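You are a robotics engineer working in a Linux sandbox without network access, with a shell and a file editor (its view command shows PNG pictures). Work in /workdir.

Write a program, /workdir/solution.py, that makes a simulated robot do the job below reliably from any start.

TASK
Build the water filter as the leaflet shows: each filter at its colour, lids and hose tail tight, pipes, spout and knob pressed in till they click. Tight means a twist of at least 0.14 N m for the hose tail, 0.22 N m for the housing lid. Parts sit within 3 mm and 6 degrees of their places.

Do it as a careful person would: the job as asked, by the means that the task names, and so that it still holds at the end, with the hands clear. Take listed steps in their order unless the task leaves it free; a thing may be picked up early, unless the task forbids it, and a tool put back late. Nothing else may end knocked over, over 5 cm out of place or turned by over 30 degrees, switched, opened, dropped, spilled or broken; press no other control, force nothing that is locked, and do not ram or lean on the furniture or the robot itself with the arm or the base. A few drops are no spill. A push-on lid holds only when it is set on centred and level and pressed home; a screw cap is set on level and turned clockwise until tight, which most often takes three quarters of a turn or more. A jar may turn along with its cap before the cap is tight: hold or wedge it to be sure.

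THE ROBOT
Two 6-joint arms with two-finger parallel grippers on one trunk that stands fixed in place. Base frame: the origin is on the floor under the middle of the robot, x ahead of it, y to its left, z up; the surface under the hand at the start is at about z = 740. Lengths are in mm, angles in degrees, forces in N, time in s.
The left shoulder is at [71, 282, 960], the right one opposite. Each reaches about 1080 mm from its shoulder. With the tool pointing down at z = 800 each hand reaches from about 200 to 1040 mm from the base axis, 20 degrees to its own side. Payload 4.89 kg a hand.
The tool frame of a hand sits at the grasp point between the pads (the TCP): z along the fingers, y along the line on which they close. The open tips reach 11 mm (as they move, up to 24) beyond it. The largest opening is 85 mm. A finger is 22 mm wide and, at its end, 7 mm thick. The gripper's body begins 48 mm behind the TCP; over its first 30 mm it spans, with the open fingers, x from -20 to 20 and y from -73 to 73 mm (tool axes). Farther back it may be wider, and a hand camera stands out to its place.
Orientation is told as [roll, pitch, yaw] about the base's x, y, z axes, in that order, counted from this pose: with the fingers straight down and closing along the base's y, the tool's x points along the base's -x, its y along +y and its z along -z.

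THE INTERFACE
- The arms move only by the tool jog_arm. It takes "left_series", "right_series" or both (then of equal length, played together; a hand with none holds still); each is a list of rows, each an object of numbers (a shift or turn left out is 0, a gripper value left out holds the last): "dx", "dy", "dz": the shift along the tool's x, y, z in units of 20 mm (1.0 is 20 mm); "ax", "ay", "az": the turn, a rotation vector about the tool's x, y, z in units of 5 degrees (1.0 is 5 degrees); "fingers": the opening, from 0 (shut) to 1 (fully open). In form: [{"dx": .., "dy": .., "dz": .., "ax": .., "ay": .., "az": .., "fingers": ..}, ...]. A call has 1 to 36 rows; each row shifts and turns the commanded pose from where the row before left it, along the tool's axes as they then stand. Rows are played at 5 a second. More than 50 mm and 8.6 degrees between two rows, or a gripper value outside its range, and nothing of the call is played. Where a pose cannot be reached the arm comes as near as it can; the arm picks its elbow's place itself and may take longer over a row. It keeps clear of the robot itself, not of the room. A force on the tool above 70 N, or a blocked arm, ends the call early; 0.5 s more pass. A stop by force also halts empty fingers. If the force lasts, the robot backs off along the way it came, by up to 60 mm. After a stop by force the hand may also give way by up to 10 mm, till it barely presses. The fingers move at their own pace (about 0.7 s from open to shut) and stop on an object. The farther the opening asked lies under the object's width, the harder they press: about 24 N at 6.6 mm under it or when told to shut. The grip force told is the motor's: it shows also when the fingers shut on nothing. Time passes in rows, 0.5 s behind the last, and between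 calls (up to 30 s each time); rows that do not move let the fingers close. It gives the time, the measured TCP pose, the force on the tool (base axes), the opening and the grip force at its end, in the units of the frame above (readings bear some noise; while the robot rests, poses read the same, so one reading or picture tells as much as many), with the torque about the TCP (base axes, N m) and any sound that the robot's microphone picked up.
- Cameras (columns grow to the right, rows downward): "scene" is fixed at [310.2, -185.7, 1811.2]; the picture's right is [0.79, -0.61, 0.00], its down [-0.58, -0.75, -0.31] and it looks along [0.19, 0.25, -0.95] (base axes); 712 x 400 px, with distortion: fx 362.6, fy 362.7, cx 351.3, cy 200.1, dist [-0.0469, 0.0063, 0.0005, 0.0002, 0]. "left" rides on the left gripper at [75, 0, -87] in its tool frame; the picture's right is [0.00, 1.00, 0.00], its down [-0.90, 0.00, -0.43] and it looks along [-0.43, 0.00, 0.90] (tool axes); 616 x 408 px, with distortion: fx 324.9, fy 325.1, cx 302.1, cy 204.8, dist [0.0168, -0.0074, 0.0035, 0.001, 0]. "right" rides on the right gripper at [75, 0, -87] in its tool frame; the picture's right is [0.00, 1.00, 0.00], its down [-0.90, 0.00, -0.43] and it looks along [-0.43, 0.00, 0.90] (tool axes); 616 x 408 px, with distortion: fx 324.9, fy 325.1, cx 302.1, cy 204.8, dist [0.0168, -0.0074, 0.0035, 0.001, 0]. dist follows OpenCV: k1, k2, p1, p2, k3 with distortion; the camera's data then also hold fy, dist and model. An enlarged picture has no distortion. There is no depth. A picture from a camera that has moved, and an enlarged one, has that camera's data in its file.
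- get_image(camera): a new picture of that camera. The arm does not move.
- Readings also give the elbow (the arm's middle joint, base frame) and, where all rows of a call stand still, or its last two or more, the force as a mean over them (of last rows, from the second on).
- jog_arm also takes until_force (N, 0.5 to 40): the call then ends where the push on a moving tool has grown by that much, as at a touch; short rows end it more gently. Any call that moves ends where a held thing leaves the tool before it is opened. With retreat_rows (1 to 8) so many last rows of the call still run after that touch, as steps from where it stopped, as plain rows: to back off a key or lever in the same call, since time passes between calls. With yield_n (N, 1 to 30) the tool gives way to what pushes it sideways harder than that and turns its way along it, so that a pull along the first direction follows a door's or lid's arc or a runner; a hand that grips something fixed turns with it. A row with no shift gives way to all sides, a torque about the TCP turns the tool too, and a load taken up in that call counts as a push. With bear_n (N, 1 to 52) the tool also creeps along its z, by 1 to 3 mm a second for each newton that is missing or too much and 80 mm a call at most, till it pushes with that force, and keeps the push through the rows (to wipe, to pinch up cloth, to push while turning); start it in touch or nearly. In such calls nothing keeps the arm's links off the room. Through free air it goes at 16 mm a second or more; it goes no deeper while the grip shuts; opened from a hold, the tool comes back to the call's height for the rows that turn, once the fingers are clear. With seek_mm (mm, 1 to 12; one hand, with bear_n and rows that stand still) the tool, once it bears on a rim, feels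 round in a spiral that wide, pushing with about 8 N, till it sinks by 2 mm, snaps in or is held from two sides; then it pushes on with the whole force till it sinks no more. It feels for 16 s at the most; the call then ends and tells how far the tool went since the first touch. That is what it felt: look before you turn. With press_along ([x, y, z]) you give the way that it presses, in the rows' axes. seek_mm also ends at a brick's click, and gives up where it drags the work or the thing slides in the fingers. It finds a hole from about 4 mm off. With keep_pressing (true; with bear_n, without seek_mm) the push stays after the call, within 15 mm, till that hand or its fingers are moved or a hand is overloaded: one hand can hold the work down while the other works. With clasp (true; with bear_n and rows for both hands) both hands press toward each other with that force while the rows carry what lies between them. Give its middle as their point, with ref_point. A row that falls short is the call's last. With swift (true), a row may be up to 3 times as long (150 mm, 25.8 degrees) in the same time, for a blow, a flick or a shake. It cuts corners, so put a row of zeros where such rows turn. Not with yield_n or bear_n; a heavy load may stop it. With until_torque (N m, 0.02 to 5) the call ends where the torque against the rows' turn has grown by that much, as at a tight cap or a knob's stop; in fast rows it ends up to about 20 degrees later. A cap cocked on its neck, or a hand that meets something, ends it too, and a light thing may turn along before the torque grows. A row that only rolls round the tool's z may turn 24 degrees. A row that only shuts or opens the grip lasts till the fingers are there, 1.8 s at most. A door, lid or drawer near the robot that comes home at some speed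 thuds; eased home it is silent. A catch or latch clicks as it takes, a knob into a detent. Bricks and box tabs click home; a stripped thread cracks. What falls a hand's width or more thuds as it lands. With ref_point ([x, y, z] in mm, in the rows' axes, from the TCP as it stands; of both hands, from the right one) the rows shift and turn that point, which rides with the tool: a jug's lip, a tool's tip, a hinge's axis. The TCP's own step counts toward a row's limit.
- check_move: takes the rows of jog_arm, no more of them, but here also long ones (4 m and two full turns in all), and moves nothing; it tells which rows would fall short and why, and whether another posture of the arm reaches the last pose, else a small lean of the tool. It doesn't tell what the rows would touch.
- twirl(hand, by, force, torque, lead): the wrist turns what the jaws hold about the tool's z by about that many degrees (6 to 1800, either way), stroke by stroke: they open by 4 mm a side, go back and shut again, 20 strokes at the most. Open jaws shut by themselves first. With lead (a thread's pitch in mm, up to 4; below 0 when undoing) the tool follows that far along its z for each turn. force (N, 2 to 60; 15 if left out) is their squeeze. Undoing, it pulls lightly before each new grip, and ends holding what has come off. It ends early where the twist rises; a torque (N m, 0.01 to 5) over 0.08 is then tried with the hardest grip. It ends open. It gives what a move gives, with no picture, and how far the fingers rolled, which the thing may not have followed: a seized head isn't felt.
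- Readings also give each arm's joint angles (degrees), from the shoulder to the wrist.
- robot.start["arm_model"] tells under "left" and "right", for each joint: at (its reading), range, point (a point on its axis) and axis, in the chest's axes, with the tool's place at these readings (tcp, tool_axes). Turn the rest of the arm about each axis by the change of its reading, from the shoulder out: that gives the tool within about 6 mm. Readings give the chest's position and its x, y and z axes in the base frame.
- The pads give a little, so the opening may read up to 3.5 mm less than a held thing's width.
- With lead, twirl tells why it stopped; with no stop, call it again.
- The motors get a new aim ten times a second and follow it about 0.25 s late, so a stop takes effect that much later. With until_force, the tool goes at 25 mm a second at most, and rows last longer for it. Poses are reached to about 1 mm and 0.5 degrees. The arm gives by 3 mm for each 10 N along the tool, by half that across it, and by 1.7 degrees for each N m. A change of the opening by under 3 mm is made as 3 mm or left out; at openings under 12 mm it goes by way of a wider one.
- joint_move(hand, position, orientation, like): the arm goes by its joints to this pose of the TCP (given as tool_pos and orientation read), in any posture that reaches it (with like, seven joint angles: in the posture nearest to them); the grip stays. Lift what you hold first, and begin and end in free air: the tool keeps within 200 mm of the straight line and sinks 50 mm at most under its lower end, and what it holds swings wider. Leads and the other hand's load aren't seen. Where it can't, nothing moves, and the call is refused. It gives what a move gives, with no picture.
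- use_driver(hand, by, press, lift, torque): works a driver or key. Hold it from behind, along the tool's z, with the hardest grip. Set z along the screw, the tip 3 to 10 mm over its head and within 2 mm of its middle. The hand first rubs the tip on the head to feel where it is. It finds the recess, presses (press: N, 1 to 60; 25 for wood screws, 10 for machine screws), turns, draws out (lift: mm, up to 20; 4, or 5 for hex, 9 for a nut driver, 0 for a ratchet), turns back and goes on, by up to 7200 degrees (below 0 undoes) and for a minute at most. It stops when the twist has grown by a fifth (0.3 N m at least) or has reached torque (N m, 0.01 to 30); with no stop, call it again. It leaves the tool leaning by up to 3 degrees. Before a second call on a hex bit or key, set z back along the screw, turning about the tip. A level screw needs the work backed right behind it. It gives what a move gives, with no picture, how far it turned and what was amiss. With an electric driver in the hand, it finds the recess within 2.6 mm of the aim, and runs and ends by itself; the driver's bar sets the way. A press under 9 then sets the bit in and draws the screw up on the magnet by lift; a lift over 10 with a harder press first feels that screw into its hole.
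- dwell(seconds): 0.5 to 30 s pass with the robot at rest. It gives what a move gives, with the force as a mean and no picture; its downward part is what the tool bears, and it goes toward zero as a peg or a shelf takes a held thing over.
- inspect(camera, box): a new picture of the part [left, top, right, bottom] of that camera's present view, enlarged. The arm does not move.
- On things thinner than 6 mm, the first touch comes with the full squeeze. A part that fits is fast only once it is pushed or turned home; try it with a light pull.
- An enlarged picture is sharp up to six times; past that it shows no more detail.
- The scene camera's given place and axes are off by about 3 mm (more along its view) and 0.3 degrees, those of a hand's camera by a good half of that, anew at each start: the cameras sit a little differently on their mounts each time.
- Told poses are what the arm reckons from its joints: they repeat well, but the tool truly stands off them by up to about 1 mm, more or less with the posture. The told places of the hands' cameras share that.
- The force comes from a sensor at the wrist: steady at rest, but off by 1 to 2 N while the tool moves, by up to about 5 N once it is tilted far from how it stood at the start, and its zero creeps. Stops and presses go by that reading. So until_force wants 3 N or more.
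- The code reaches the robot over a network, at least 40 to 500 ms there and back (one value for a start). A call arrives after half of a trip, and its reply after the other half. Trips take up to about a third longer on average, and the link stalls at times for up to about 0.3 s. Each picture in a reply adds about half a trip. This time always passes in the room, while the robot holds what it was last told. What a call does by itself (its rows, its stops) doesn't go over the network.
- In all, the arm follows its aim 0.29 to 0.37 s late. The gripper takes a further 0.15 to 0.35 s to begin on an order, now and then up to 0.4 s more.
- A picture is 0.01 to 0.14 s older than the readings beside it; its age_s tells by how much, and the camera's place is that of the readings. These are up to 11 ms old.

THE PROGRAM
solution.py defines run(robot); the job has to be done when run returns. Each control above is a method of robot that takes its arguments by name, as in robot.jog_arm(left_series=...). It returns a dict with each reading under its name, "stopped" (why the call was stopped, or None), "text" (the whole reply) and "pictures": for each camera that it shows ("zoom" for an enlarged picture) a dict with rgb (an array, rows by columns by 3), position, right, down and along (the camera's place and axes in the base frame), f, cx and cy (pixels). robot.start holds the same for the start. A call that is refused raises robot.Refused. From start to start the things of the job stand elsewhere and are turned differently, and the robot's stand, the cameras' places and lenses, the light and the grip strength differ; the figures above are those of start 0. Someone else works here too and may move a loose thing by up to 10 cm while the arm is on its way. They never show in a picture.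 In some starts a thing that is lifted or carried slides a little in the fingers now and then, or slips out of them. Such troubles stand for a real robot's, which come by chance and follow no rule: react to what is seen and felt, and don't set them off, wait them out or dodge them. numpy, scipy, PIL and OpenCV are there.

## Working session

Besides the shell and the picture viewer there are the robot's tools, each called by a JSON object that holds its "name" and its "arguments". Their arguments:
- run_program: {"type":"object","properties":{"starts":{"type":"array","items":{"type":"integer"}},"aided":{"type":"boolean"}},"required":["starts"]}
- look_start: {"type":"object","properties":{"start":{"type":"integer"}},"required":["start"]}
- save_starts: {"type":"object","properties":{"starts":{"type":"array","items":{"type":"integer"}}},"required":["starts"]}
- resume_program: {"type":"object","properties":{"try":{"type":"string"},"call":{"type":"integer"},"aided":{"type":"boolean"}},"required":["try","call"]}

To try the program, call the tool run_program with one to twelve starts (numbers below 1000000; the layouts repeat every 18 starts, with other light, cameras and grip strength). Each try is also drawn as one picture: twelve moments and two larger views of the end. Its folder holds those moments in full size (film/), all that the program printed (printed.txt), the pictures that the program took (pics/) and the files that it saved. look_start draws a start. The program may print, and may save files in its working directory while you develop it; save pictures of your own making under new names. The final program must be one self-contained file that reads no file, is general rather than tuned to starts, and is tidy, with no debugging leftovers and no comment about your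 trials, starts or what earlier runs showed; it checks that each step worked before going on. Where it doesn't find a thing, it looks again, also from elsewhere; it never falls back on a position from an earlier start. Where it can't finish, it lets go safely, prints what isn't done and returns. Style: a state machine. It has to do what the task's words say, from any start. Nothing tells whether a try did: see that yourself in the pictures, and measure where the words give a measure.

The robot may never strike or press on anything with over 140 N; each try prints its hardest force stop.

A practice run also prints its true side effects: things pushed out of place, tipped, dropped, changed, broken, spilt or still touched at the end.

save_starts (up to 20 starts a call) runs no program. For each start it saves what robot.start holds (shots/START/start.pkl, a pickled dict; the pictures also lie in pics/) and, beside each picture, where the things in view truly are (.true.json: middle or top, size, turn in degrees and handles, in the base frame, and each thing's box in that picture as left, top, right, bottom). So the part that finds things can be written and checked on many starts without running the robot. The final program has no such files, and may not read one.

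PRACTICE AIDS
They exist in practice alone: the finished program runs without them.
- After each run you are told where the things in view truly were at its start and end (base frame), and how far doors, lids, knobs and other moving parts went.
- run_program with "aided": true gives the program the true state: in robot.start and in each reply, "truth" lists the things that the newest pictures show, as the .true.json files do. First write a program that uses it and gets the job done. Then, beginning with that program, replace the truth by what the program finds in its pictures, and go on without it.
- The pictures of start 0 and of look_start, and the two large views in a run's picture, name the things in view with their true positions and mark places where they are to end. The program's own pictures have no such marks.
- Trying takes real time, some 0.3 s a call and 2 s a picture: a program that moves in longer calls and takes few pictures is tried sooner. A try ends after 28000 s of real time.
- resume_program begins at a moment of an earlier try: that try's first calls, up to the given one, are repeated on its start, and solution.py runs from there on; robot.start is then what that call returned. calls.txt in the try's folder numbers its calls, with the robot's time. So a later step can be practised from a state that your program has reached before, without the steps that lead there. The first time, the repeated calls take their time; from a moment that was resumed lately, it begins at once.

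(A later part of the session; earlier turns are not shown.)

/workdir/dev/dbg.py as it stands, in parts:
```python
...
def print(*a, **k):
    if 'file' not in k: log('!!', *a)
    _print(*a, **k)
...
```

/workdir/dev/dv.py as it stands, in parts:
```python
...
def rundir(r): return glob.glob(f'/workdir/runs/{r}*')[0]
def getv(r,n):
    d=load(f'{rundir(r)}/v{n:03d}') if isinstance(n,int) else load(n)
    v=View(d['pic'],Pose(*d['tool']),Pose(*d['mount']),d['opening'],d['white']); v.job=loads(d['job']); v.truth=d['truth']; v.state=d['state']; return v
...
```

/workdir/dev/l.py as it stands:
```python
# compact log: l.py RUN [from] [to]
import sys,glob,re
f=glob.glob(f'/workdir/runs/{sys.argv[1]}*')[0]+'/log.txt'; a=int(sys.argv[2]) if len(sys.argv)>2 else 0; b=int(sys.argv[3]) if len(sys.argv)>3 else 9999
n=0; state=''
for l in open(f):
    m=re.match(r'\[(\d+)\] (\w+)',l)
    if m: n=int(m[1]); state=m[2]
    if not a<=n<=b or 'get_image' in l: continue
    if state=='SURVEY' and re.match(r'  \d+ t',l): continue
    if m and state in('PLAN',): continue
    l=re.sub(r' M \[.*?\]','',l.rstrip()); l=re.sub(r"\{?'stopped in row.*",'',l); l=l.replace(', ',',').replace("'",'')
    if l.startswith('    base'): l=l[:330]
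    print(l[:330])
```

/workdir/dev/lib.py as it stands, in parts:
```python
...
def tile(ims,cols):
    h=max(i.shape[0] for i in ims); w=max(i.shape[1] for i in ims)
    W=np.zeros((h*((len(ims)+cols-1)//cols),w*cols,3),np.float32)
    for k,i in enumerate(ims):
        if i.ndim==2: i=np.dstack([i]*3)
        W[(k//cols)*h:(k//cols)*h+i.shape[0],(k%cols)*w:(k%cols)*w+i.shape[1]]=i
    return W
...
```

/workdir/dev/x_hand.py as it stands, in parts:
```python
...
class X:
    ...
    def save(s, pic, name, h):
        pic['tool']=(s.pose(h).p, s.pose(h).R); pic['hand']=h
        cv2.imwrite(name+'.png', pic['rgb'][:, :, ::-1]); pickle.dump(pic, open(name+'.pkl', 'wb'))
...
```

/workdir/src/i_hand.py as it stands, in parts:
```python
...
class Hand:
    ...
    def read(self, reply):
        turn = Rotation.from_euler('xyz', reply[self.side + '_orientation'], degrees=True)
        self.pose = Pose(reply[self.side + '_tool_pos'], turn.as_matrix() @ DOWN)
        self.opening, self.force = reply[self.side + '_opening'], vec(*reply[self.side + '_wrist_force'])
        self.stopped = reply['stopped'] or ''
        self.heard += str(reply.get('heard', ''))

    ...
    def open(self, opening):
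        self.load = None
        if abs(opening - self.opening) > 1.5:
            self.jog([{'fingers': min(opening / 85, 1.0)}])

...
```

{"name": "run_program", "arguments": {"starts": [401,403,404,405,409], "aided": true}}

```text
start 401: the program ran to its end; ended at 820 s after 349 calls; force stops 0; side effects: filter housing1 on the floor; picture: runs/030_start401/film.png
truly, at the start (base frame, mm): drip cup middle [446.0, -85.0, 763.0], turned -90.0 degrees; filter housing middle [667.0, 401.0, 802.0], turned -119.0 degrees; sediment filter middle [539.0, 272.0, 798.0], turned -90.0 degrees; housing seal middle [431.0, 185.0, 761.0], turned -90.0 degrees; filter housing middle [360.0, 172.0, 802.0], turned 1.0 degrees; carbon filter middle [447.0, 272.0, 798.0], turned -90.0 degrees; housing seal middle [416.0, -168.0, 761.0], turned -90.0 degrees; filter housing middle [389.0, 362.0, 802.0], turned 142.0 degrees; mineral filter middle [689.0, 141.0, 798.0], turned 171.0 degrees; housing seal middle [416.0, -252.0, 761.0], turned -90.0 degrees; hose tail middle [456.0, 31.0, 763.0], turned 75.0 degrees; flow knob middle [406.0, -11.0, 760.0], turned 86.0 degrees; housing lid middle [499.0, -243.0, 768.0], turned -68.0 degrees; link pipe middle [611.0, -221.0, 835.0], turned -90.0 degrees; housing lid middle [511.0, -330.0, 768.0], turned -90.0 degrees; link pipe middle [611.0, -267.0, 835.0], turned -90.0 degrees
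truly, at the end (base frame, mm): drip cup middle [557.0, -129.0, 773.0], turned -105.0 degrees; filter housing middle [581.0, 20.0, 812.0], turned 180.0 degrees; sediment filter middle [539.0, 272.0, 798.0], turned -90.0 degrees; housing seal middle [431.0, 185.0, 761.0], turned -90.0 degrees; filter housing middle [250.0, 359.0, 26.0], turned 122.0 degrees; carbon filter middle [447.0, 272.0, 798.0], turned -90.0 degrees; housing seal middle [416.0, -168.0, 761.0], turned -90.0 degrees; filter housing middle [581.0, 106.0, 812.0], turned 90.0 degrees; mineral filter middle [474.0, -129.0, 798.0], turned 171.0 degrees; housing seal middle [416.0, -252.0, 761.0], turned -90.0 degrees; hose tail middle [623.0, 162.0, 792.0], turned -160.0 degrees; flow knob middle [549.0, 162.0, 785.0], turned 99.0 degrees; housing lid middle [499.0, -243.0, 768.0], turned -68.0 degrees; link pipe middle [611.0, -221.0, 835.0], turned -90.0 degrees; housing lid middle [511.0, -330.0, 768.0], turned -90.0 degrees; link pipe middle [611.0, -267.0, 835.0], turned -90.0 degrees
Trouble: the right hand did not arrive: it fell short.
Trouble: the right hand did not arrive: it fell short.
Trouble: no housing is in sight and in reach.
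Trouble: no housing is in sight and in reach.
Trouble: no housing is in sight and in reach.
Trouble: no housing is in sight and in reach.
Trouble: no housing is in sight and in reach.
Trouble: no housing is in sight and in reach.
Trouble: no housing is in sight and in reach.
Trouble: no housing is in sight and in reach.
Trouble: no housing is in sight and in reach.
Trouble: no housing is in sight and in reach.
Trouble: no housing is in sight and in reach.
Trouble: no housing is in sight and in reach.
undone [5, 6, 7, 8, 9, 10, 11, 12, 13, 14, 15, 16, 17, 18]

start 403: the program ran to its end; ended at 350 s after 143 calls; force stops 0; side effects: none; picture: runs/030_start403/film.png
truly, at the start (base frame, mm): drip cup middle [497.0, -69.0, 763.0], turned -93.0 degrees; filter housing middle [740.0, 346.0, 802.0], turned 154.0 degrees; sediment filter middle [596.0, 254.0, 798.0], turned -146.0 degrees; housing seal middle [481.0, 185.0, 761.0], turned -90.0 degrees; filter housing middle [640.0, 370.0, 802.0], turned -176.0 degrees; carbon filter middle [497.0, 272.0, 798.0], turned -90.0 degrees; housing seal middle [466.0, -168.0, 761.0], turned -90.0 degrees; filter housing middle [548.0, 366.0, 802.0], turned -96.0 degrees; mineral filter middle [677.0, 242.0, 798.0], turned -112.0 degrees; housing seal middle [466.0, -252.0, 761.0], turned -90.0 degrees; hose tail middle [473.0, 78.0, 763.0], turned 16.0 degrees; flow knob middle [529.0, -11.0, 760.0], turned 8.0 degrees; housing lid middle [550.0, -236.0, 768.0], turned -169.0 degrees; link pipe middle [661.0, -221.0, 835.0], turned -90.0 degrees; housing lid middle [561.0, -330.0, 768.0], turned -90.0 degrees; link pipe middle [661.0, -267.0, 835.0], turned -90.0 degrees
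truly, at the end (base frame, mm): drip cup middle [608.0, -129.0, 773.0], turned -108.0 degrees; filter housing middle [631.0, 20.0, 812.0], turned 89.0 degrees; sediment filter middle [631.0, 106.0, 826.0], turned -161.0 degrees; housing seal middle [481.0, 185.0, 761.0], turned -90.0 degrees; filter housing middle [631.0, 105.0, 812.0], turned -179.0 degrees; carbon filter middle [497.0, 272.0, 798.0], turned -90.0 degrees; housing seal middle [466.0, -168.0, 761.0], turned -90.0 degrees; filter housing middle [631.0, -65.0, 812.0], turned -179.0 degrees; mineral filter middle [677.0, 242.0, 798.0], turned -112.0 degrees; housing seal middle [466.0, -252.0, 761.0], turned -90.0 degrees; hose tail middle [673.0, 162.0, 792.0], turned -119.0 degrees; flow knob middle [599.0, 162.0, 785.0], turned 9.0 degrees; housing lid middle [550.0, -236.0, 768.0], turned -169.0 degrees; link pipe middle [661.0, -221.0, 835.0], turned -90.0 degrees; housing lid middle [561.0, -330.0, 768.0], turned -90.0 degrees; link pipe middle [661.0, -267.0, 835.0], turned -90.0 degrees
undone [7, 8, 9, 10, 11, 12, 13, 14, 15, 16, 17, 18]

start 404: the program ran to its end; ended at 371 s after 142 calls; force stops 0; side effects: none; picture: runs/030_start404/film.png
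truly, at the start (base frame, mm): drip cup middle [537.0, -107.0, 763.0], turned 6.0 degrees; filter housing middle [721.0, 346.0, 802.0], turned 34.0 degrees; sediment filter middle [630.0, 172.0, 798.0], turned 2.0 degrees; housing seal middle [531.0, 135.0, 761.0], turned -90.0 degrees; filter housing middle [630.0, 357.0, 802.0], turned -71.0 degrees; carbon filter middle [547.0, 222.0, 798.0], turned -90.0 degrees; housing seal middle [516.0, -218.0, 761.0], turned -90.0 degrees; filter housing middle [520.0, 356.0, 802.0], turned 19.0 degrees; mineral filter middle [791.0, 169.0, 798.0], turned -34.0 degrees; housing seal middle [516.0, -302.0, 761.0], turned -90.0 degrees; hose tail middle [587.0, 88.0, 763.0], turned -179.0 degrees; flow knob middle [527.0, -38.0, 760.0], turned 175.0 degrees; housing lid middle [611.0, -280.0, 768.0], turned -90.0 degrees; link pipe middle [711.0, -271.0, 835.0], turned -90.0 degrees; housing lid middle [607.0, -434.0, 768.0], turned 83.0 degrees; link pipe middle [711.0, -317.0, 835.0], turned -90.0 degrees
truly, at the end (base frame, mm): drip cup middle [657.0, -180.0, 773.0], turned -24.0 degrees; filter housing middle [681.0, -30.0, 812.0], turned 0.0 degrees; sediment filter middle [679.0, 56.0, 826.0], turned 1.0 degrees; housing seal middle [531.0, 135.0, 761.0], turned -90.0 degrees; filter housing middle [680.0, 56.0, 812.0], turned -90.0 degrees; carbon filter middle [547.0, 222.0, 798.0], turned -90.0 degrees; housing seal middle [516.0, -218.0, 761.0], turned -90.0 degrees; filter housing middle [681.0, -115.0, 812.0], turned -1.0 degrees; mineral filter middle [791.0, 169.0, 798.0], turned -34.0 degrees; housing seal middle [516.0, -302.0, 761.0], turned -90.0 degrees; hose tail middle [722.0, 112.0, 792.0],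 turned 22.0 degrees; flow knob middle [648.0, 112.0, 785.0], turned -125.0 degrees; housing lid middle [611.0, -280.0, 768.0], turned -90.0 degrees; link pipe middle [711.0, -271.0, 835.0], turned -90.0 degrees; housing lid middle [607.0, -434.0, 768.0], turned 83.0 degrees; link pipe middle [711.0, -317.0, 835.0], turned -90.0 degrees
undone [7, 8, 9, 10, 11, 12, 13, 14, 15, 16, 17, 18]

start 405: the program ran to its end; ended at 370 s after 158 calls; force stops 0; side effects: none; picture: runs/030_start405/film.png
truly, at the start (base frame, mm): drip cup middle [560.0, -93.0, 763.0], turned 159.0 degrees; filter housing middle [809.0, 509.0, 766.0], turned 7.0 degrees; sediment filter middle [723.0, 232.0, 798.0], turned 165.0 degrees; housing seal middle [581.0, 185.0, 761.0], turned -90.0 degrees; filter housing middle [693.0, 382.0, 802.0], turned 76.0 degrees; carbon filter middle [575.0, 276.0, 798.0], turned -137.0 degrees; housing seal middle [566.0, -168.0, 761.0], turned -90.0 degrees; filter housing middle [552.0, 379.0, 802.0], turned 8.0 degrees; mineral filter middle [817.0, 284.0, 798.0], turned -94.0 degrees; housing seal middle [566.0, -252.0, 761.0], turned -90.0 degrees; hose tail middle [613.0, 92.0, 763.0], turned -69.0 degrees; flow knob middle [596.0, 10.0, 760.0], turned -90.0 degrees; housing lid middle [661.0, -230.0, 768.0], turned -90.0 degrees; link pipe middle [761.0, -221.0, 835.0], turned -90.0 degrees; housing lid middle [657.0, -401.0, 765.0], turned 170.0 degrees; link pipe middle [761.0, -267.0, 835.0], turned -90.0 degrees
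truly, at the end (base frame, mm): drip cup middle [708.0, -130.0, 773.0], turned 129.0 degrees; filter housing middle [731.0, -65.0, 812.0], turned -90.0 degrees; sediment filter middle [731.0, 105.0, 826.0], turned 153.0 degrees; housing seal middle [581.0, 185.0, 761.0], turned -90.0 degrees; filter housing middle [731.0, 21.0, 812.0], turned 0.0 degrees; carbon filter middle [575.0, 276.0, 798.0], turned -137.0 degrees; housing seal middle [566.0, -168.0, 761.0], turned -90.0 degrees; filter housing middle [731.0, 105.0, 812.0], turned 0.0 degrees; mineral filter middle [817.0, 284.0, 798.0], turned -94.0 degrees; housing seal middle [566.0, -252.0, 761.0], turned -90.0 degrees; hose tail middle [773.0, 162.0, 792.0], turned -118.0 degrees; flow knob middle [699.0, 162.0, 785.0], turned -90.0 degrees; housing lid middle [661.0, -230.0, 768.0], turned -90.0 degrees; link pipe middle [761.0, -221.0, 835.0], turned -90.0 degrees; housing lid middle [657.0, -401.0, 765.0], turned 170.0 degrees; link pipe middle [761.0, -267.0, 835.0], turned -90.0 degrees
undone [7, 8, 9, 10, 11, 12, 13, 14, 15, 16, 17, 18]

start 409: the program ran to its end; ended at 385 s after 144 calls; force stops 0; side effects: none; picture: runs/030_start409/film.png
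truly, at the start (base frame, mm): drip cup middle [584.0, -164.0, 763.0], turned 40.0 degrees; filter housing middle [835.0, 224.0, 802.0], turned -36.0 degrees; sediment filter middle [755.0, 199.0, 798.0], turned -100.0 degrees; housing seal middle [581.0, 85.0, 761.0], turned -90.0 degrees; filter housing middle [745.0, 292.0, 802.0], turned 88.0 degrees; carbon filter middle [606.0, 189.0, 798.0], turned -4.0 degrees; housing seal middle [566.0, -268.0, 761.0], turned -90.0 degrees; filter housing middle [527.0, 281.0, 802.0], turned 3.0 degrees; mineral filter middle [821.0, 140.0, 798.0], turned 63.0 degrees; housing seal middle [566.0, -352.0, 761.0], turned -90.0 degrees; hose tail middle [580.0, -6.0, 763.0], turned -159.0 degrees; flow knob middle [596.0, -90.0, 760.0], turned -90.0 degrees; housing lid middle [669.0, -319.0, 768.0], turned 83.0 degrees; link pipe middle [761.0, -321.0, 835.0], turned -90.0 degrees; housing lid middle [628.0, -502.0, 765.0], turned -71.0 degrees; link pipe middle [761.0, -367.0, 835.0], turned -90.0 degrees
truly, at the end (base frame, mm): drip cup middle [708.0, -230.0, 773.0], turned 25.0 degrees; filter housing middle [731.0, -80.0, 812.0], turned -90.0 degrees; sediment filter middle [730.0, 6.0, 826.0], turned -113.0 degrees; housing seal middle [581.0, 85.0, 761.0], turned -90.0 degrees; filter housing middle [731.0, -165.0, 812.0], turned 0.0 degrees; carbon filter middle [606.0, 189.0, 798.0], turned -4.0 degrees; housing seal middle [566.0, -268.0, 761.0], turned -90.0 degrees; filter housing middle [731.0, 5.0, 812.0], turned 0.0 degrees; mineral filter middle [821.0, 140.0, 798.0], turned 63.0 degrees; housing seal middle [566.0, -352.0, 761.0], turned -90.0 degrees; hose tail middle [773.0, 62.0, 792.0], turned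 42.0 degrees; flow knob middle [699.0, 62.0, 785.0], turned -75.0 degrees; housing lid middle [669.0, -319.0, 768.0], turned 83.0 degrees; link pipe middle [761.0, -321.0, 835.0], turned -90.0 degrees; housing lid middle [628.0, -502.0, 765.0], turned -71.0 degrees; link pipe middle [761.0, -367.0, 835.0], turned -90.0 degrees
undone [7, 8, 9, 10, 11, 12, 13, 14, 15, 16, 17, 18]
```

```bash
cd /workdir; python dev/sum.py 030_start401 | cut -c1-230; python dev/l.py 030_start401 0 150 | grep -vE "^  [0-9]+ t" | grep -E "APPROACH|!!|base|SURV" | cut -c1-260; grep -B12 -A3 "fell short" runs/030_start401/log.txt | cut -c1-260
```

```text
== 030_start401
[20] drip r0 S1.39 G0.78(0.3,0.5,-0.1) G0.41(0.4,0.4,-0.4) B0.98 R0.9 C0.40(-0.0,0.1,-1.8,t0.3)
[35] knob r0 S1.44 G0.94(-0.0,-0.5,-0.1) G0.77(0.1,-0.3,-0.1) B1.0 P1.2 <'snap', 'stopped in row 11 (ri> R-4.8 C0.97(-0.0,0.1,-0.3,t0.1)
[52] hose r-45~ S1.23 G0.94(0.1,-0.2,0.0) G0.9(0.3,-0.1,-0.2) R0.2
[66] mine r0~ S1.37 G0.96(0.2,0.4,-0.1) G0.95(0.2,0.4,-0.2) R-0.1
[80] hose r0 S1.24 G0.92(-0.3,0.2,0.2) G0.85(-0.3,0.2,0.6) B1.0 S4.2 C0.93(0.2,-0.2,-0.9,t0.7)
[98] hous r0 S1.09 G0.81(-0.3,-0.7,-0.1) !! Trouble: the right hand did not arrive: it fell short. !! Trouble: the right hand did not arrive: it fell short. <'thud, thud'>
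[135] hous l0 S1.25 G0.85(0.3,-1.1,-0.3) G0.45(-0.6,-1.0,0.3) B1.0 R0.0 C0.34(0.1,-0.1,0.7,t0.7)
[150] hous l0 S0.85 G0.55(-0.3,-0.4,-0.0) G0.41(-2.5,-0.9,1.6) B0.98 SEEK R1.4 C0.32(0.1,-0.1,1.0,t0.8) !! Trouble: no housing is in sight and in reach. !! Trouble: no housing is in sight and in reach. !! Trouble: no housing is in
[5] SURVEY
    base [580.5,20.1,774.1] 0.01 [(sedi,-42,252,0),(carb,-134,252,0),(mine,108,121,0),(lid,-71,-350,0),(lid,-182,-362,0),(lid,-83,-263,0),(knob,-175,-31,0),(hose,-125,11,90),(seal,-165,-188,0),(seal,-166,-272,0),(seal,-150,165,0),(drip,-136,-105,0),(hous,-192,
[20] APPROACH drip cup right spin 30 lean 0 cost 0.0 drop 0.0 seat from [444.8,-84.9,763.6] to [556.6,-129.9,760.1]
[35] APPROACH knob right spin 30 lean 0 cost 0.0 drop 0.0 seat from [405.6,-10.9,760.9] to [548.5,161.9,775.2]
[52] APPROACH hose tail right spin 0 lean -45 cost 11.3 drop 0.0 aside from [455.3,31.4,763.3] to [443.2,20.1,750.2]
[66] APPROACH mineral filter right spin 30 lean 0 cost 0.0 drop 0.0 aside from [688.9,141.5,797.9] to [473.1,-129.9,750.2]
[80] APPROACH hose tail right spin 0 lean 0 cost 0.0 drop 0.0 seat from [443.2,20.1,767.7] to [622.3,162.0,774.2]
[98] APPROACH housing right spin 315 lean 0 cost 0.0 drop 0.0 seat from [359.2,172.4,802.5] to [580.6,105.4,760.4]
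!! Trouble: the right hand did not arrive: it fell short.
!! Trouble: the right hand did not arrive: it fell short.
[111] SURVEY
    base [580.8,20.2,773.8] -0.05 [(sedi,-42,252,0),(carb,-134,252,0),(mine,-107,-149,0),(lid,-181,-362,0),(lid,-82,-263,0),(lid,-70,-350,0),(seal,-165,-188,0),(seal,-165,-272,0),(seal,-150,165,0),(hous,-193,342,0),(hous,86,382,0),(link,30,-287,1),(link,30,-24
[135] APPROACH housing left spin 330 lean 0 cost 0.0 drop 0.0 seat from [388.4,362.5,802.3] to [580.9,105.2,759.8]
[150] APPROACH housing left spin 315 lean 0 cost 0.0 drop 0.0 seat from [667.2,401.8,802.4] to [581.0,20.5,760.0]
  100 t259.2 r 9  [359.4, 172.5, 910.6] [-0.1, -0.2, 46.0] F [1.3, -0.7, 0.1] M [0.09, 0.18, -0.03] op 69.5 0.1  
  101 get_image right
    sight 1.09 [-0.3, -0.6, -0.0] [0.0, -0.0, -0.3] err [-0.1, 0.1, 0.5] tilt 0.0/0
[101] GRASP 
  102 t260.3 r 1  [359.8, 171.9, 896.5] [0.0, 0.4, 45.5] F [0.6, -0.1, -0.7] M [0.0, 0.08, -0.01] op 69.5 0.1  
  103 t263.4 r 12 {'until_force': 6} [360.3, 172.3, 841.4] [-0.1, -0.1, 46.0] F [0.4, 0.0, 0.7] M [0.0, 0.06, 0.0] op 69.5   
  104 t265.4 r 1  [360.3, 172.4, 841.5] [-0.1, -0.1, 46.0] F [0.6, -0.4, 0.2] M [0.04, 0.08, 0.0] op 53.6 27.6  
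  105 t266.7 r 3  [359.8, 171.9, 871.1] [-0.1, -0.1, 46.0] F [0.1, -0.4, -1.2] M [0.06, 0.02, -0.01] op 53.6 28.1  
  106 get_image right
    gauge 0.81 vs nominal [-0.3, 0.5, -0.7] [0.0, -0.1, 0.0] err [-0.5, -0.5, -0.3] tilt 0.2/0
[106] CARRY gap 19.4 off [-221.0, 66.2]
  107 t270.6 r 15  [581.2, 106.6, 883.1] [0.5, -0.5, 45.2] F [-0.5, 0.2, 16.8] M [0.21, 0.14, -0.01] op 53.2 27.7  
!! Trouble: the right hand did not arrive: it fell short.
[107] RECOVER gap 31.4 off [0.1, 2.0]
[107] CARRY gap 41.2 off [220.9, -64.8]
  108 t274.1 r 14  [360.1, 173.0, 863.3] [-0.5, 0.3, 45.5] F [0.3, 0.5, -0.2] M [-0.07, 0.03, -0.02] op 53.2 27.5  
!! Trouble: the right hand did not arrive: it fell short.
[108] RECOVER gap 21.5 off [-0.0, -0.4]
  109 t275.2 r 7 {'until_force': 5} [360.3, 173.0, 861.2] [-0.5, 0.3, 45.5] F [0.7, 0.0, -0.1] M [-0.01, 0.11, -0.02] op 52.8 26.7 row 3: TOUCH {'stopped in row 3 (right hand)': "the force on the tool changed by as much as was asked; the commanded pose now lie
  110 t276.6 r 1  [360.1, 172.9, 861.9] [-0.5, 0.3, 45.5] F [0.7, 0.0, -0.5] M [0.01, 0.11, -0.02] op 67.3   
```

```bash
cd /workdir; cat > /tmp/v.py <<'E'
exec(open('/workdir/dev/dv.py').read())
d=rundir('030_start401')
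ims=[getv(None,d+f'/v{n}.pkl').rgb[::-1,::-1] for n in (101,106)]
print(os.listdir(d+'/film'))
for f in sorted(glob.glob(d+'/film/*'))[4:8]: ims.append(cv2.resize(cv2.imread(f)[:,:,::-1],(616,346)))
save(tile(ims,2))
for n in (101,106): print([t for t in getv(None,d+f'/v{n}.pkl').truth if t['name']=='filter housing'])
E
python /tmp/v.py; sed -n '/^\[108\] RECOVER/,/^  113/p' runs/030_start401/log.txt | cut -c1-300
```

```text
['11_820s.png', '01_36s.png', '10_685s.png', '03_87s.png', '06_249s.png', '00_0s.png', '07_336s.png', '02_62s.png', '09_546s.png', '05_145s.png', '04_114s.png', '08_418s.png']
[{'name': 'filter housing', 'centre': [667.0, 401.0, 802.0], 'size': [56.0, 56.0, 104.0], 'yaw': -119.0, 'tilt': 0, 'foot_top_z': [750.0, 854.0]}, {'name': 'filter housing', 'centre': [360.0, 172.0, 802.0], 'size': [56.0, 56.0, 104.0], 'yaw': 1.0, 'tilt': 0, 'foot_top_z': [750.0, 854.0]}, {'name': 'filter housing', 'centre': [389.0, 362.0, 802.0], 'size': [56.0, 56.0, 104.0], 'yaw': 142.0, 'tilt': 0, 'foot_top_z': [750.0, 854.0]}]
[{'name': 'filter housing', 'centre': [667.0, 401.0, 802.0], 'size': [56.0, 56.0, 104.0], 'yaw': -119.0, 'tilt': 0, 'foot_top_z': [750.0, 854.0]}, {'name': 'filter housing', 'centre': [360.0, 172.0, 832.0], 'size': [56.0, 56.0, 104.0], 'yaw': 1.0, 'tilt': 0, 'foot_top_z': [780.0, 884.0]}, {'name': 'filter housing', 'centre': [389.0, 362.0, 802.0], 'size': [56.0, 56.0, 104.0], 'yaw': 142.0, 'tilt': 0, 'foot_top_z': [750.0, 854.0]}]
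[108] RECOVER gap 21.5 off [-0.0, -0.4]
  109 t275.2 r 7 {'until_force': 5} [360.3, 173.0, 861.2] [-0.5, 0.3, 45.5] F [0.7, 0.0, -0.1] M [-0.01, 0.11, -0.02] op 52.8 26.7 row 3: TOUCH {'stopped in row 3 (right hand)': "the force on the tool changed by as much as was asked; the commanded pose now lies on the row's line, as far along as the
  110 t276.6 r 1  [360.1, 172.9, 861.9] [-0.5, 0.3, 45.5] F [0.7, 0.0, -0.5] M [0.01, 0.11, -0.02] op 67.3   
  111 t278.3 r 5  [359.4, 173.5, 932.3] [-0.5, 0.3, 45.5] F [1.7, -0.7, 0.0] M [0.1, 0.25, -0.03] op 67.3 0.1  {'heard': 'thud, thud'}
[111] SURVEY 
  112 t279.7 r 1  [359.7, 173.4, 932.3] [-0.5, 0.3, 45.5] F [1.3, -0.8, -0.1] M [0.12, 0.19, -0.02] op 85.1   
  113 t282.2 r 9  [388.0, -87.1, 1090.0] [0.0, 0.2, -0.2] F [0.2, 0.1, 0.2] M [0.0, 0.04, -0.01] op 85.1 0.2  
```

View /workdir/dev/v.png

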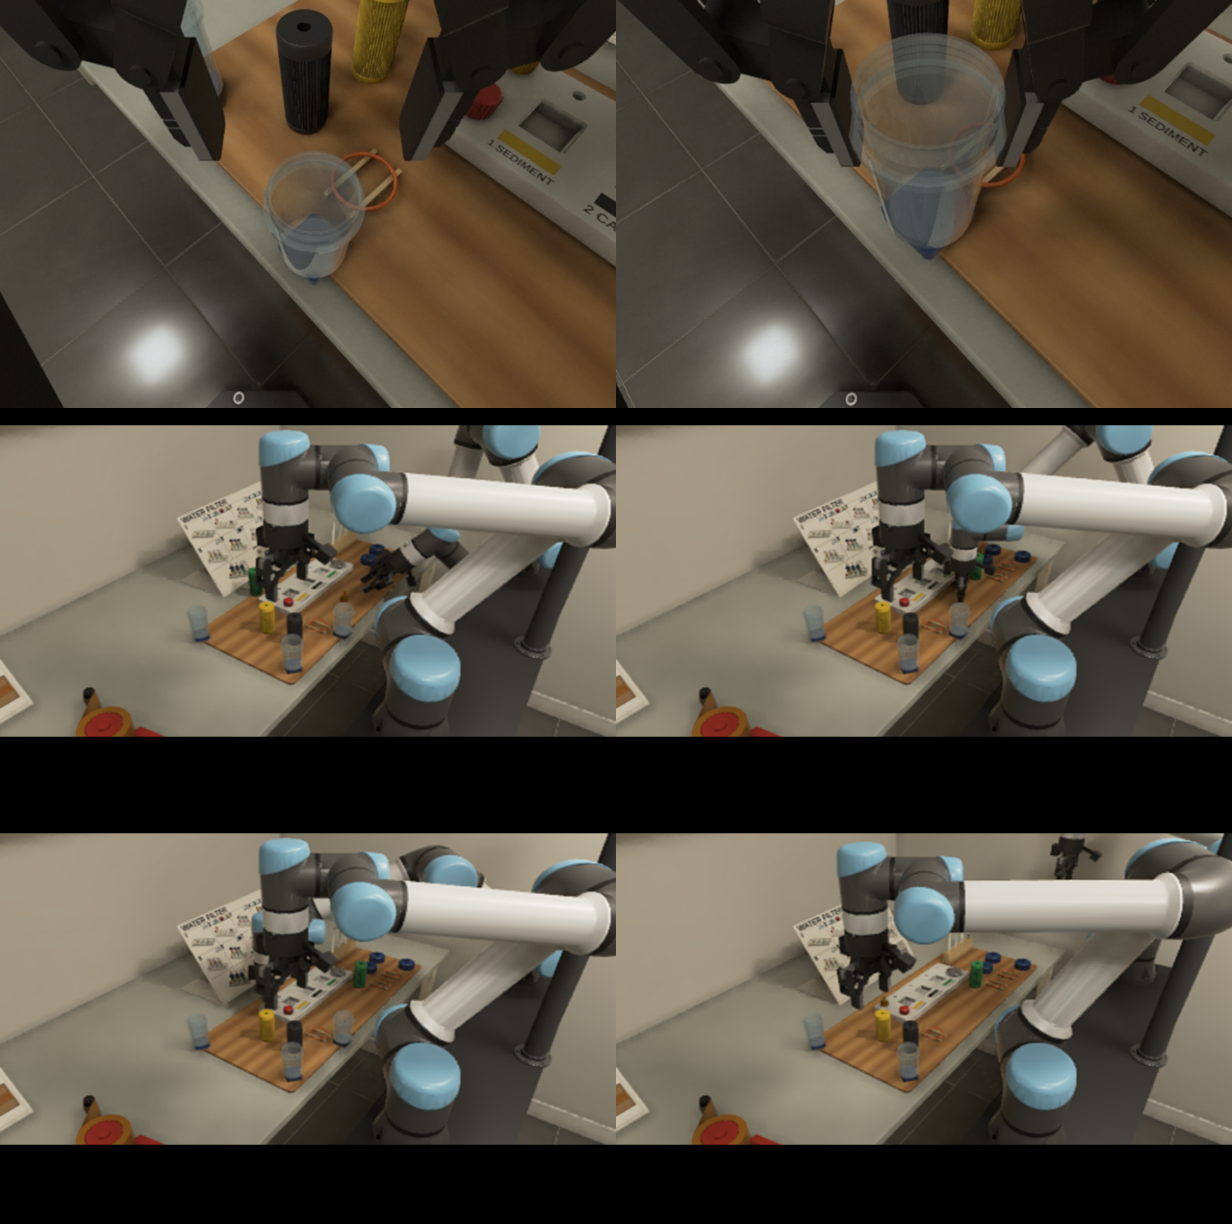

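```bash
cd /workdir; for r in 401 404 405; do echo $r; awk '{printf "%s:%s%s ", $1, $2, substr($4,1,1)}' runs/029_start$r/calls.txt | cut -d' ' -f95-215; done; head -3 runs/029_start404/calls.txt; ls runs/029_start404/pics | grep png | tr '\n' ' ' | cut -c1-1500
```

```text
401
95:176.9j 96:178.3j 97:180.0j 98:185.0j 99:188.2j 100:188.3g 101:189.3j 102:192.4j 103:194.4j 104:195.7j 105:195.7g 106:200.4j 107:200.5g 108:201.5j 109:204.9j 110:206.3j 111:208.0j 112:210.0j 113:213.1j 114:213.2g 115:214.2j 116:217.3j 117:218.8j 118:220.1j 119:220.2g 120:223.2j 121:223.3g 122:224.3j 123:226.6j 124:227.9j 125:231.0j 126:271.3t 127:321.0t 128:322.7j 129:322.8g 130:328.9j 131:331.4j 132:331.4g 133:332.4j 134:335.4j 135:337.6j 136:338.9j 137:338.9g 138:342.8j 139:342.8g 140:343.9j 141:346.7j 142:348.0j 143:349.8j 144:349.9g 145:355.5j 146:355.5g 147:356.5j 148:359.6j 149:361.6j 150:363.0j 151:363.0g 152:368.7j 153:368.8g 154:369.8j 155:372.2j 156:390.5j 157:391.4j 158:393.2j 159:394.9j 160:394.9g 161:400.0j 162:400.0g 163:401.0j 164:404.2j 165:406.4j 166:407.7j 167:407.8g 168:414.0j 169:414.1g 170:415.1j 171:417.6j 172:434.9j 173:436.0j 174:437.0j 175:437.0g 176:438.1j 177:439.6j 178:456.9j 179:457.9j 180:458.8j 181:458.8g 182:459.9j 183:461.6j 184:479.0j 185:480.1j 186:481.0j 187:481.1g 188:487.3j 189:487.4g 190:488.4j 191:491.9j 192:493.2j 193:494.9j 194:496.3j 195:499.5j 196:499.5g 197:501.7j 198:501.8g 199:503.6j 200:503.6g 201:505.8j 202:505.9g 203:507.9j 204:507.9g 205:510.1j 206:510.2g 207:511.9j 208:512.0g 209:513.4j 210:515.9j 211:516.0g 212:518.2j 213:518.2g 214:520.2j 215:520.3g
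404
95:269.9j 96:287.3j 97:288.6j 98:289.6j 99:289.8g 100:291.0j 101:293.6j 102:311.1j 103:312.3j 104:313.4j 105:313.6g 106:314.8j 107:316.5j 108:327.7j 109:329.0j 110:330.0j 111:330.2g 112:335.3j 113:335.4g 114:336.8j 115:337.0g 116:338.2j 117:341.5j 118:342.9j 119:344.8j 120:346.3j 121:349.2j 122:349.4g 123:351.8j 124:351.9g 125:353.9j 126:354.1g 127:356.5j 128:356.6g 129:359.0j 130:359.2g 131:361.8j 132:362.0g 133:364.4j 134:364.5g 135:366.3j 136:366.5g 137:368.9j 138:370.6j 139:373.2j 140:373.4g 141:375.8j 142:376.0g 143:378.2j 144:378.4g 145:409.9j 146:411.3j 147:414.0j 148:414.2g 149:415.4j 150:418.6j 151:420.8j 152:422.3j 153:422.5g 154:427.7j 155:427.9g 156:429.1j 157:432.1j 158:433.6j 159:435.4j 160:435.6g 161:440.9j 162:441.1g 163:442.3j 164:445.6j 165:447.9j 166:449.4j 167:449.6g 168:455.4j 169:455.7g 170:456.9j 171:457.1g 172:458.3j 173:461.3j 174:462.8j 175:464.7j 176:464.8g 177:469.5j 178:469.6g 179:470.8j 180:473.9j 181:476.0j 182:477.5j 183:477.6g 184:484.2j 185:484.3g 186:485.5j 187:488.8j 188:490.3j 189:492.1j 190:492.3g 191:495.8j 192:498.5j 193:498.7g 194:499.9j 195:502.9j 196:505.3j 197:506.8j 198:506.9g 199:510.8j 200:510.9g 201:512.1j 202:520.2j 203:521.6j 204:523.5j 205:523.7g 206:527.9j 207:528.0g 208:529.2j 209:532.4j 210:534.9j 211:536.4j 212:536.6g 213:541.2j 214:541.4g 215:542.6j
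405
95:177.9j 96:179.6j 97:183.2j 98:183.3g 99:184.2j 100:187.3j 101:188.6j 102:189.9j 103:189.9g 104:192.9j 105:192.9g 106:193.9j 107:196.2j 108:197.4j 109:200.5j 110:240.0t 111:289.3t 112:291.0j 113:291.1g 114:295.0j 115:298.6j 116:298.7g 117:300.5j 118:303.6j 119:305.6j 120:306.9j 121:306.9g 122:311.7j 123:311.8g 124:312.8j 125:315.7j 126:317.4j 127:319.1j 128:319.1g 129:322.9j 130:323.0g 131:324.0j 132:326.9j 133:329.0j 134:330.2j 135:330.3g 136:335.9j 137:336.0g 138:337.0j 139:339.9j 140:340.8j 141:342.1j 142:343.8j 143:343.9g 144:347.4j 145:355.3j 146:357.2j 147:357.2g 148:358.2j 149:361.1j 150:363.1j 151:364.4j 152:364.5g 153:371.1j 154:371.2g 155:372.2j 156:375.5j 157:376.8j 158:378.5j 159:381.9j 160:385.0j 161:385.0g 162:386.2j 163:389.1j 164:390.9j 165:392.2j 166:392.3g 167:395.2j 168:398.2j 169:399.6j 170:401.1j 171:402.7j 172:404.0j 173:407.6j 174:407.6g 175:409.8j 176:409.9g 177:412.4j 178:412.5g 179:414.9j 180:414.9g 181:416.5j 182:416.6g 183:419.1j 184:419.2g 185:421.4j 186:421.4g 187:423.8j 188:426.3j 189:426.4g 190:427.9j 191:428.0g 192:430.1j 193:430.2g 194:432.2j 195:432.2g 196:463.5j 197:471.5j 198:473.6j 199:473.6g 200:474.6j 201:477.6j 202:479.7j 203:481.0j 204:481.1g 205:486.4j 206:486.5g 207:487.4j 208:491.0j 209:492.3j 210:494.0j 211:498.1j 212:498.2g 213:499.1j 214:502.0j 215:504.1j
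1 1.7 s jog_arm
2 3.0 s jog_arm
3 5.2 s jog_arm
000_left.png 000_right.png 000_scene.png 006_left.png 008_left.png 011_left.png 014_left.png 016_left.png 020_right.png 023_right.png 025_right.png 029_right.png 035_right.png 038_right.png 044_right.png 048_right.png 054_right.png 057_right.png 064_right.png 068_right.png 075_right.png 077_right.png 085_right.png 091_right.png 093_right.png 104_right.png 109_left.png 114_left.png 117_left.png 124_left.png 131_left.png 138_left.png 140_left.png 142_left.png 150_left.png 152_left.png 154_left.png 156_left.png 158_left.png 160_left.png 162_left.png 165_left.png 169_right.png 171_right.png 173_right.png 178_left.png 183_left.png 185_left.png 191_left.png 193_left.png 198_left.png 201_left.png 203_left.png 208_left.png 210_left.png 215_left.png 218_left.png 223_left.png 226_left.png 231_left.png 234_left.png 239_left.png 241_left.png 246_left.png 249_left.png 254_left.png 256_left.png 261_left.png 264_left.png 269_left.png 272_left.png 278_left.png 281_left.png 286_left.png 288_left.png 294_left.png 296_left.png 302_left.png 310_left.png 313_left.png 319_left.png 322_left.png 327_left.png 335_left.png 338_left.png 344_left.png 346_left.png 355_left.png 359_right.png 365_right.png 367_right.png 369_right.png 378_right.png 380_right.png 385_right.png 388_right.png 394_right.png 399_right.png 401_right.png 410_right.png 418_right.png 420_right.png 434_right.png 450_right.png 452_right.png 454_right.png 456_right.png 458_right.png 460_right.png 464_left.png 466_left.png 468_left.png 
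```

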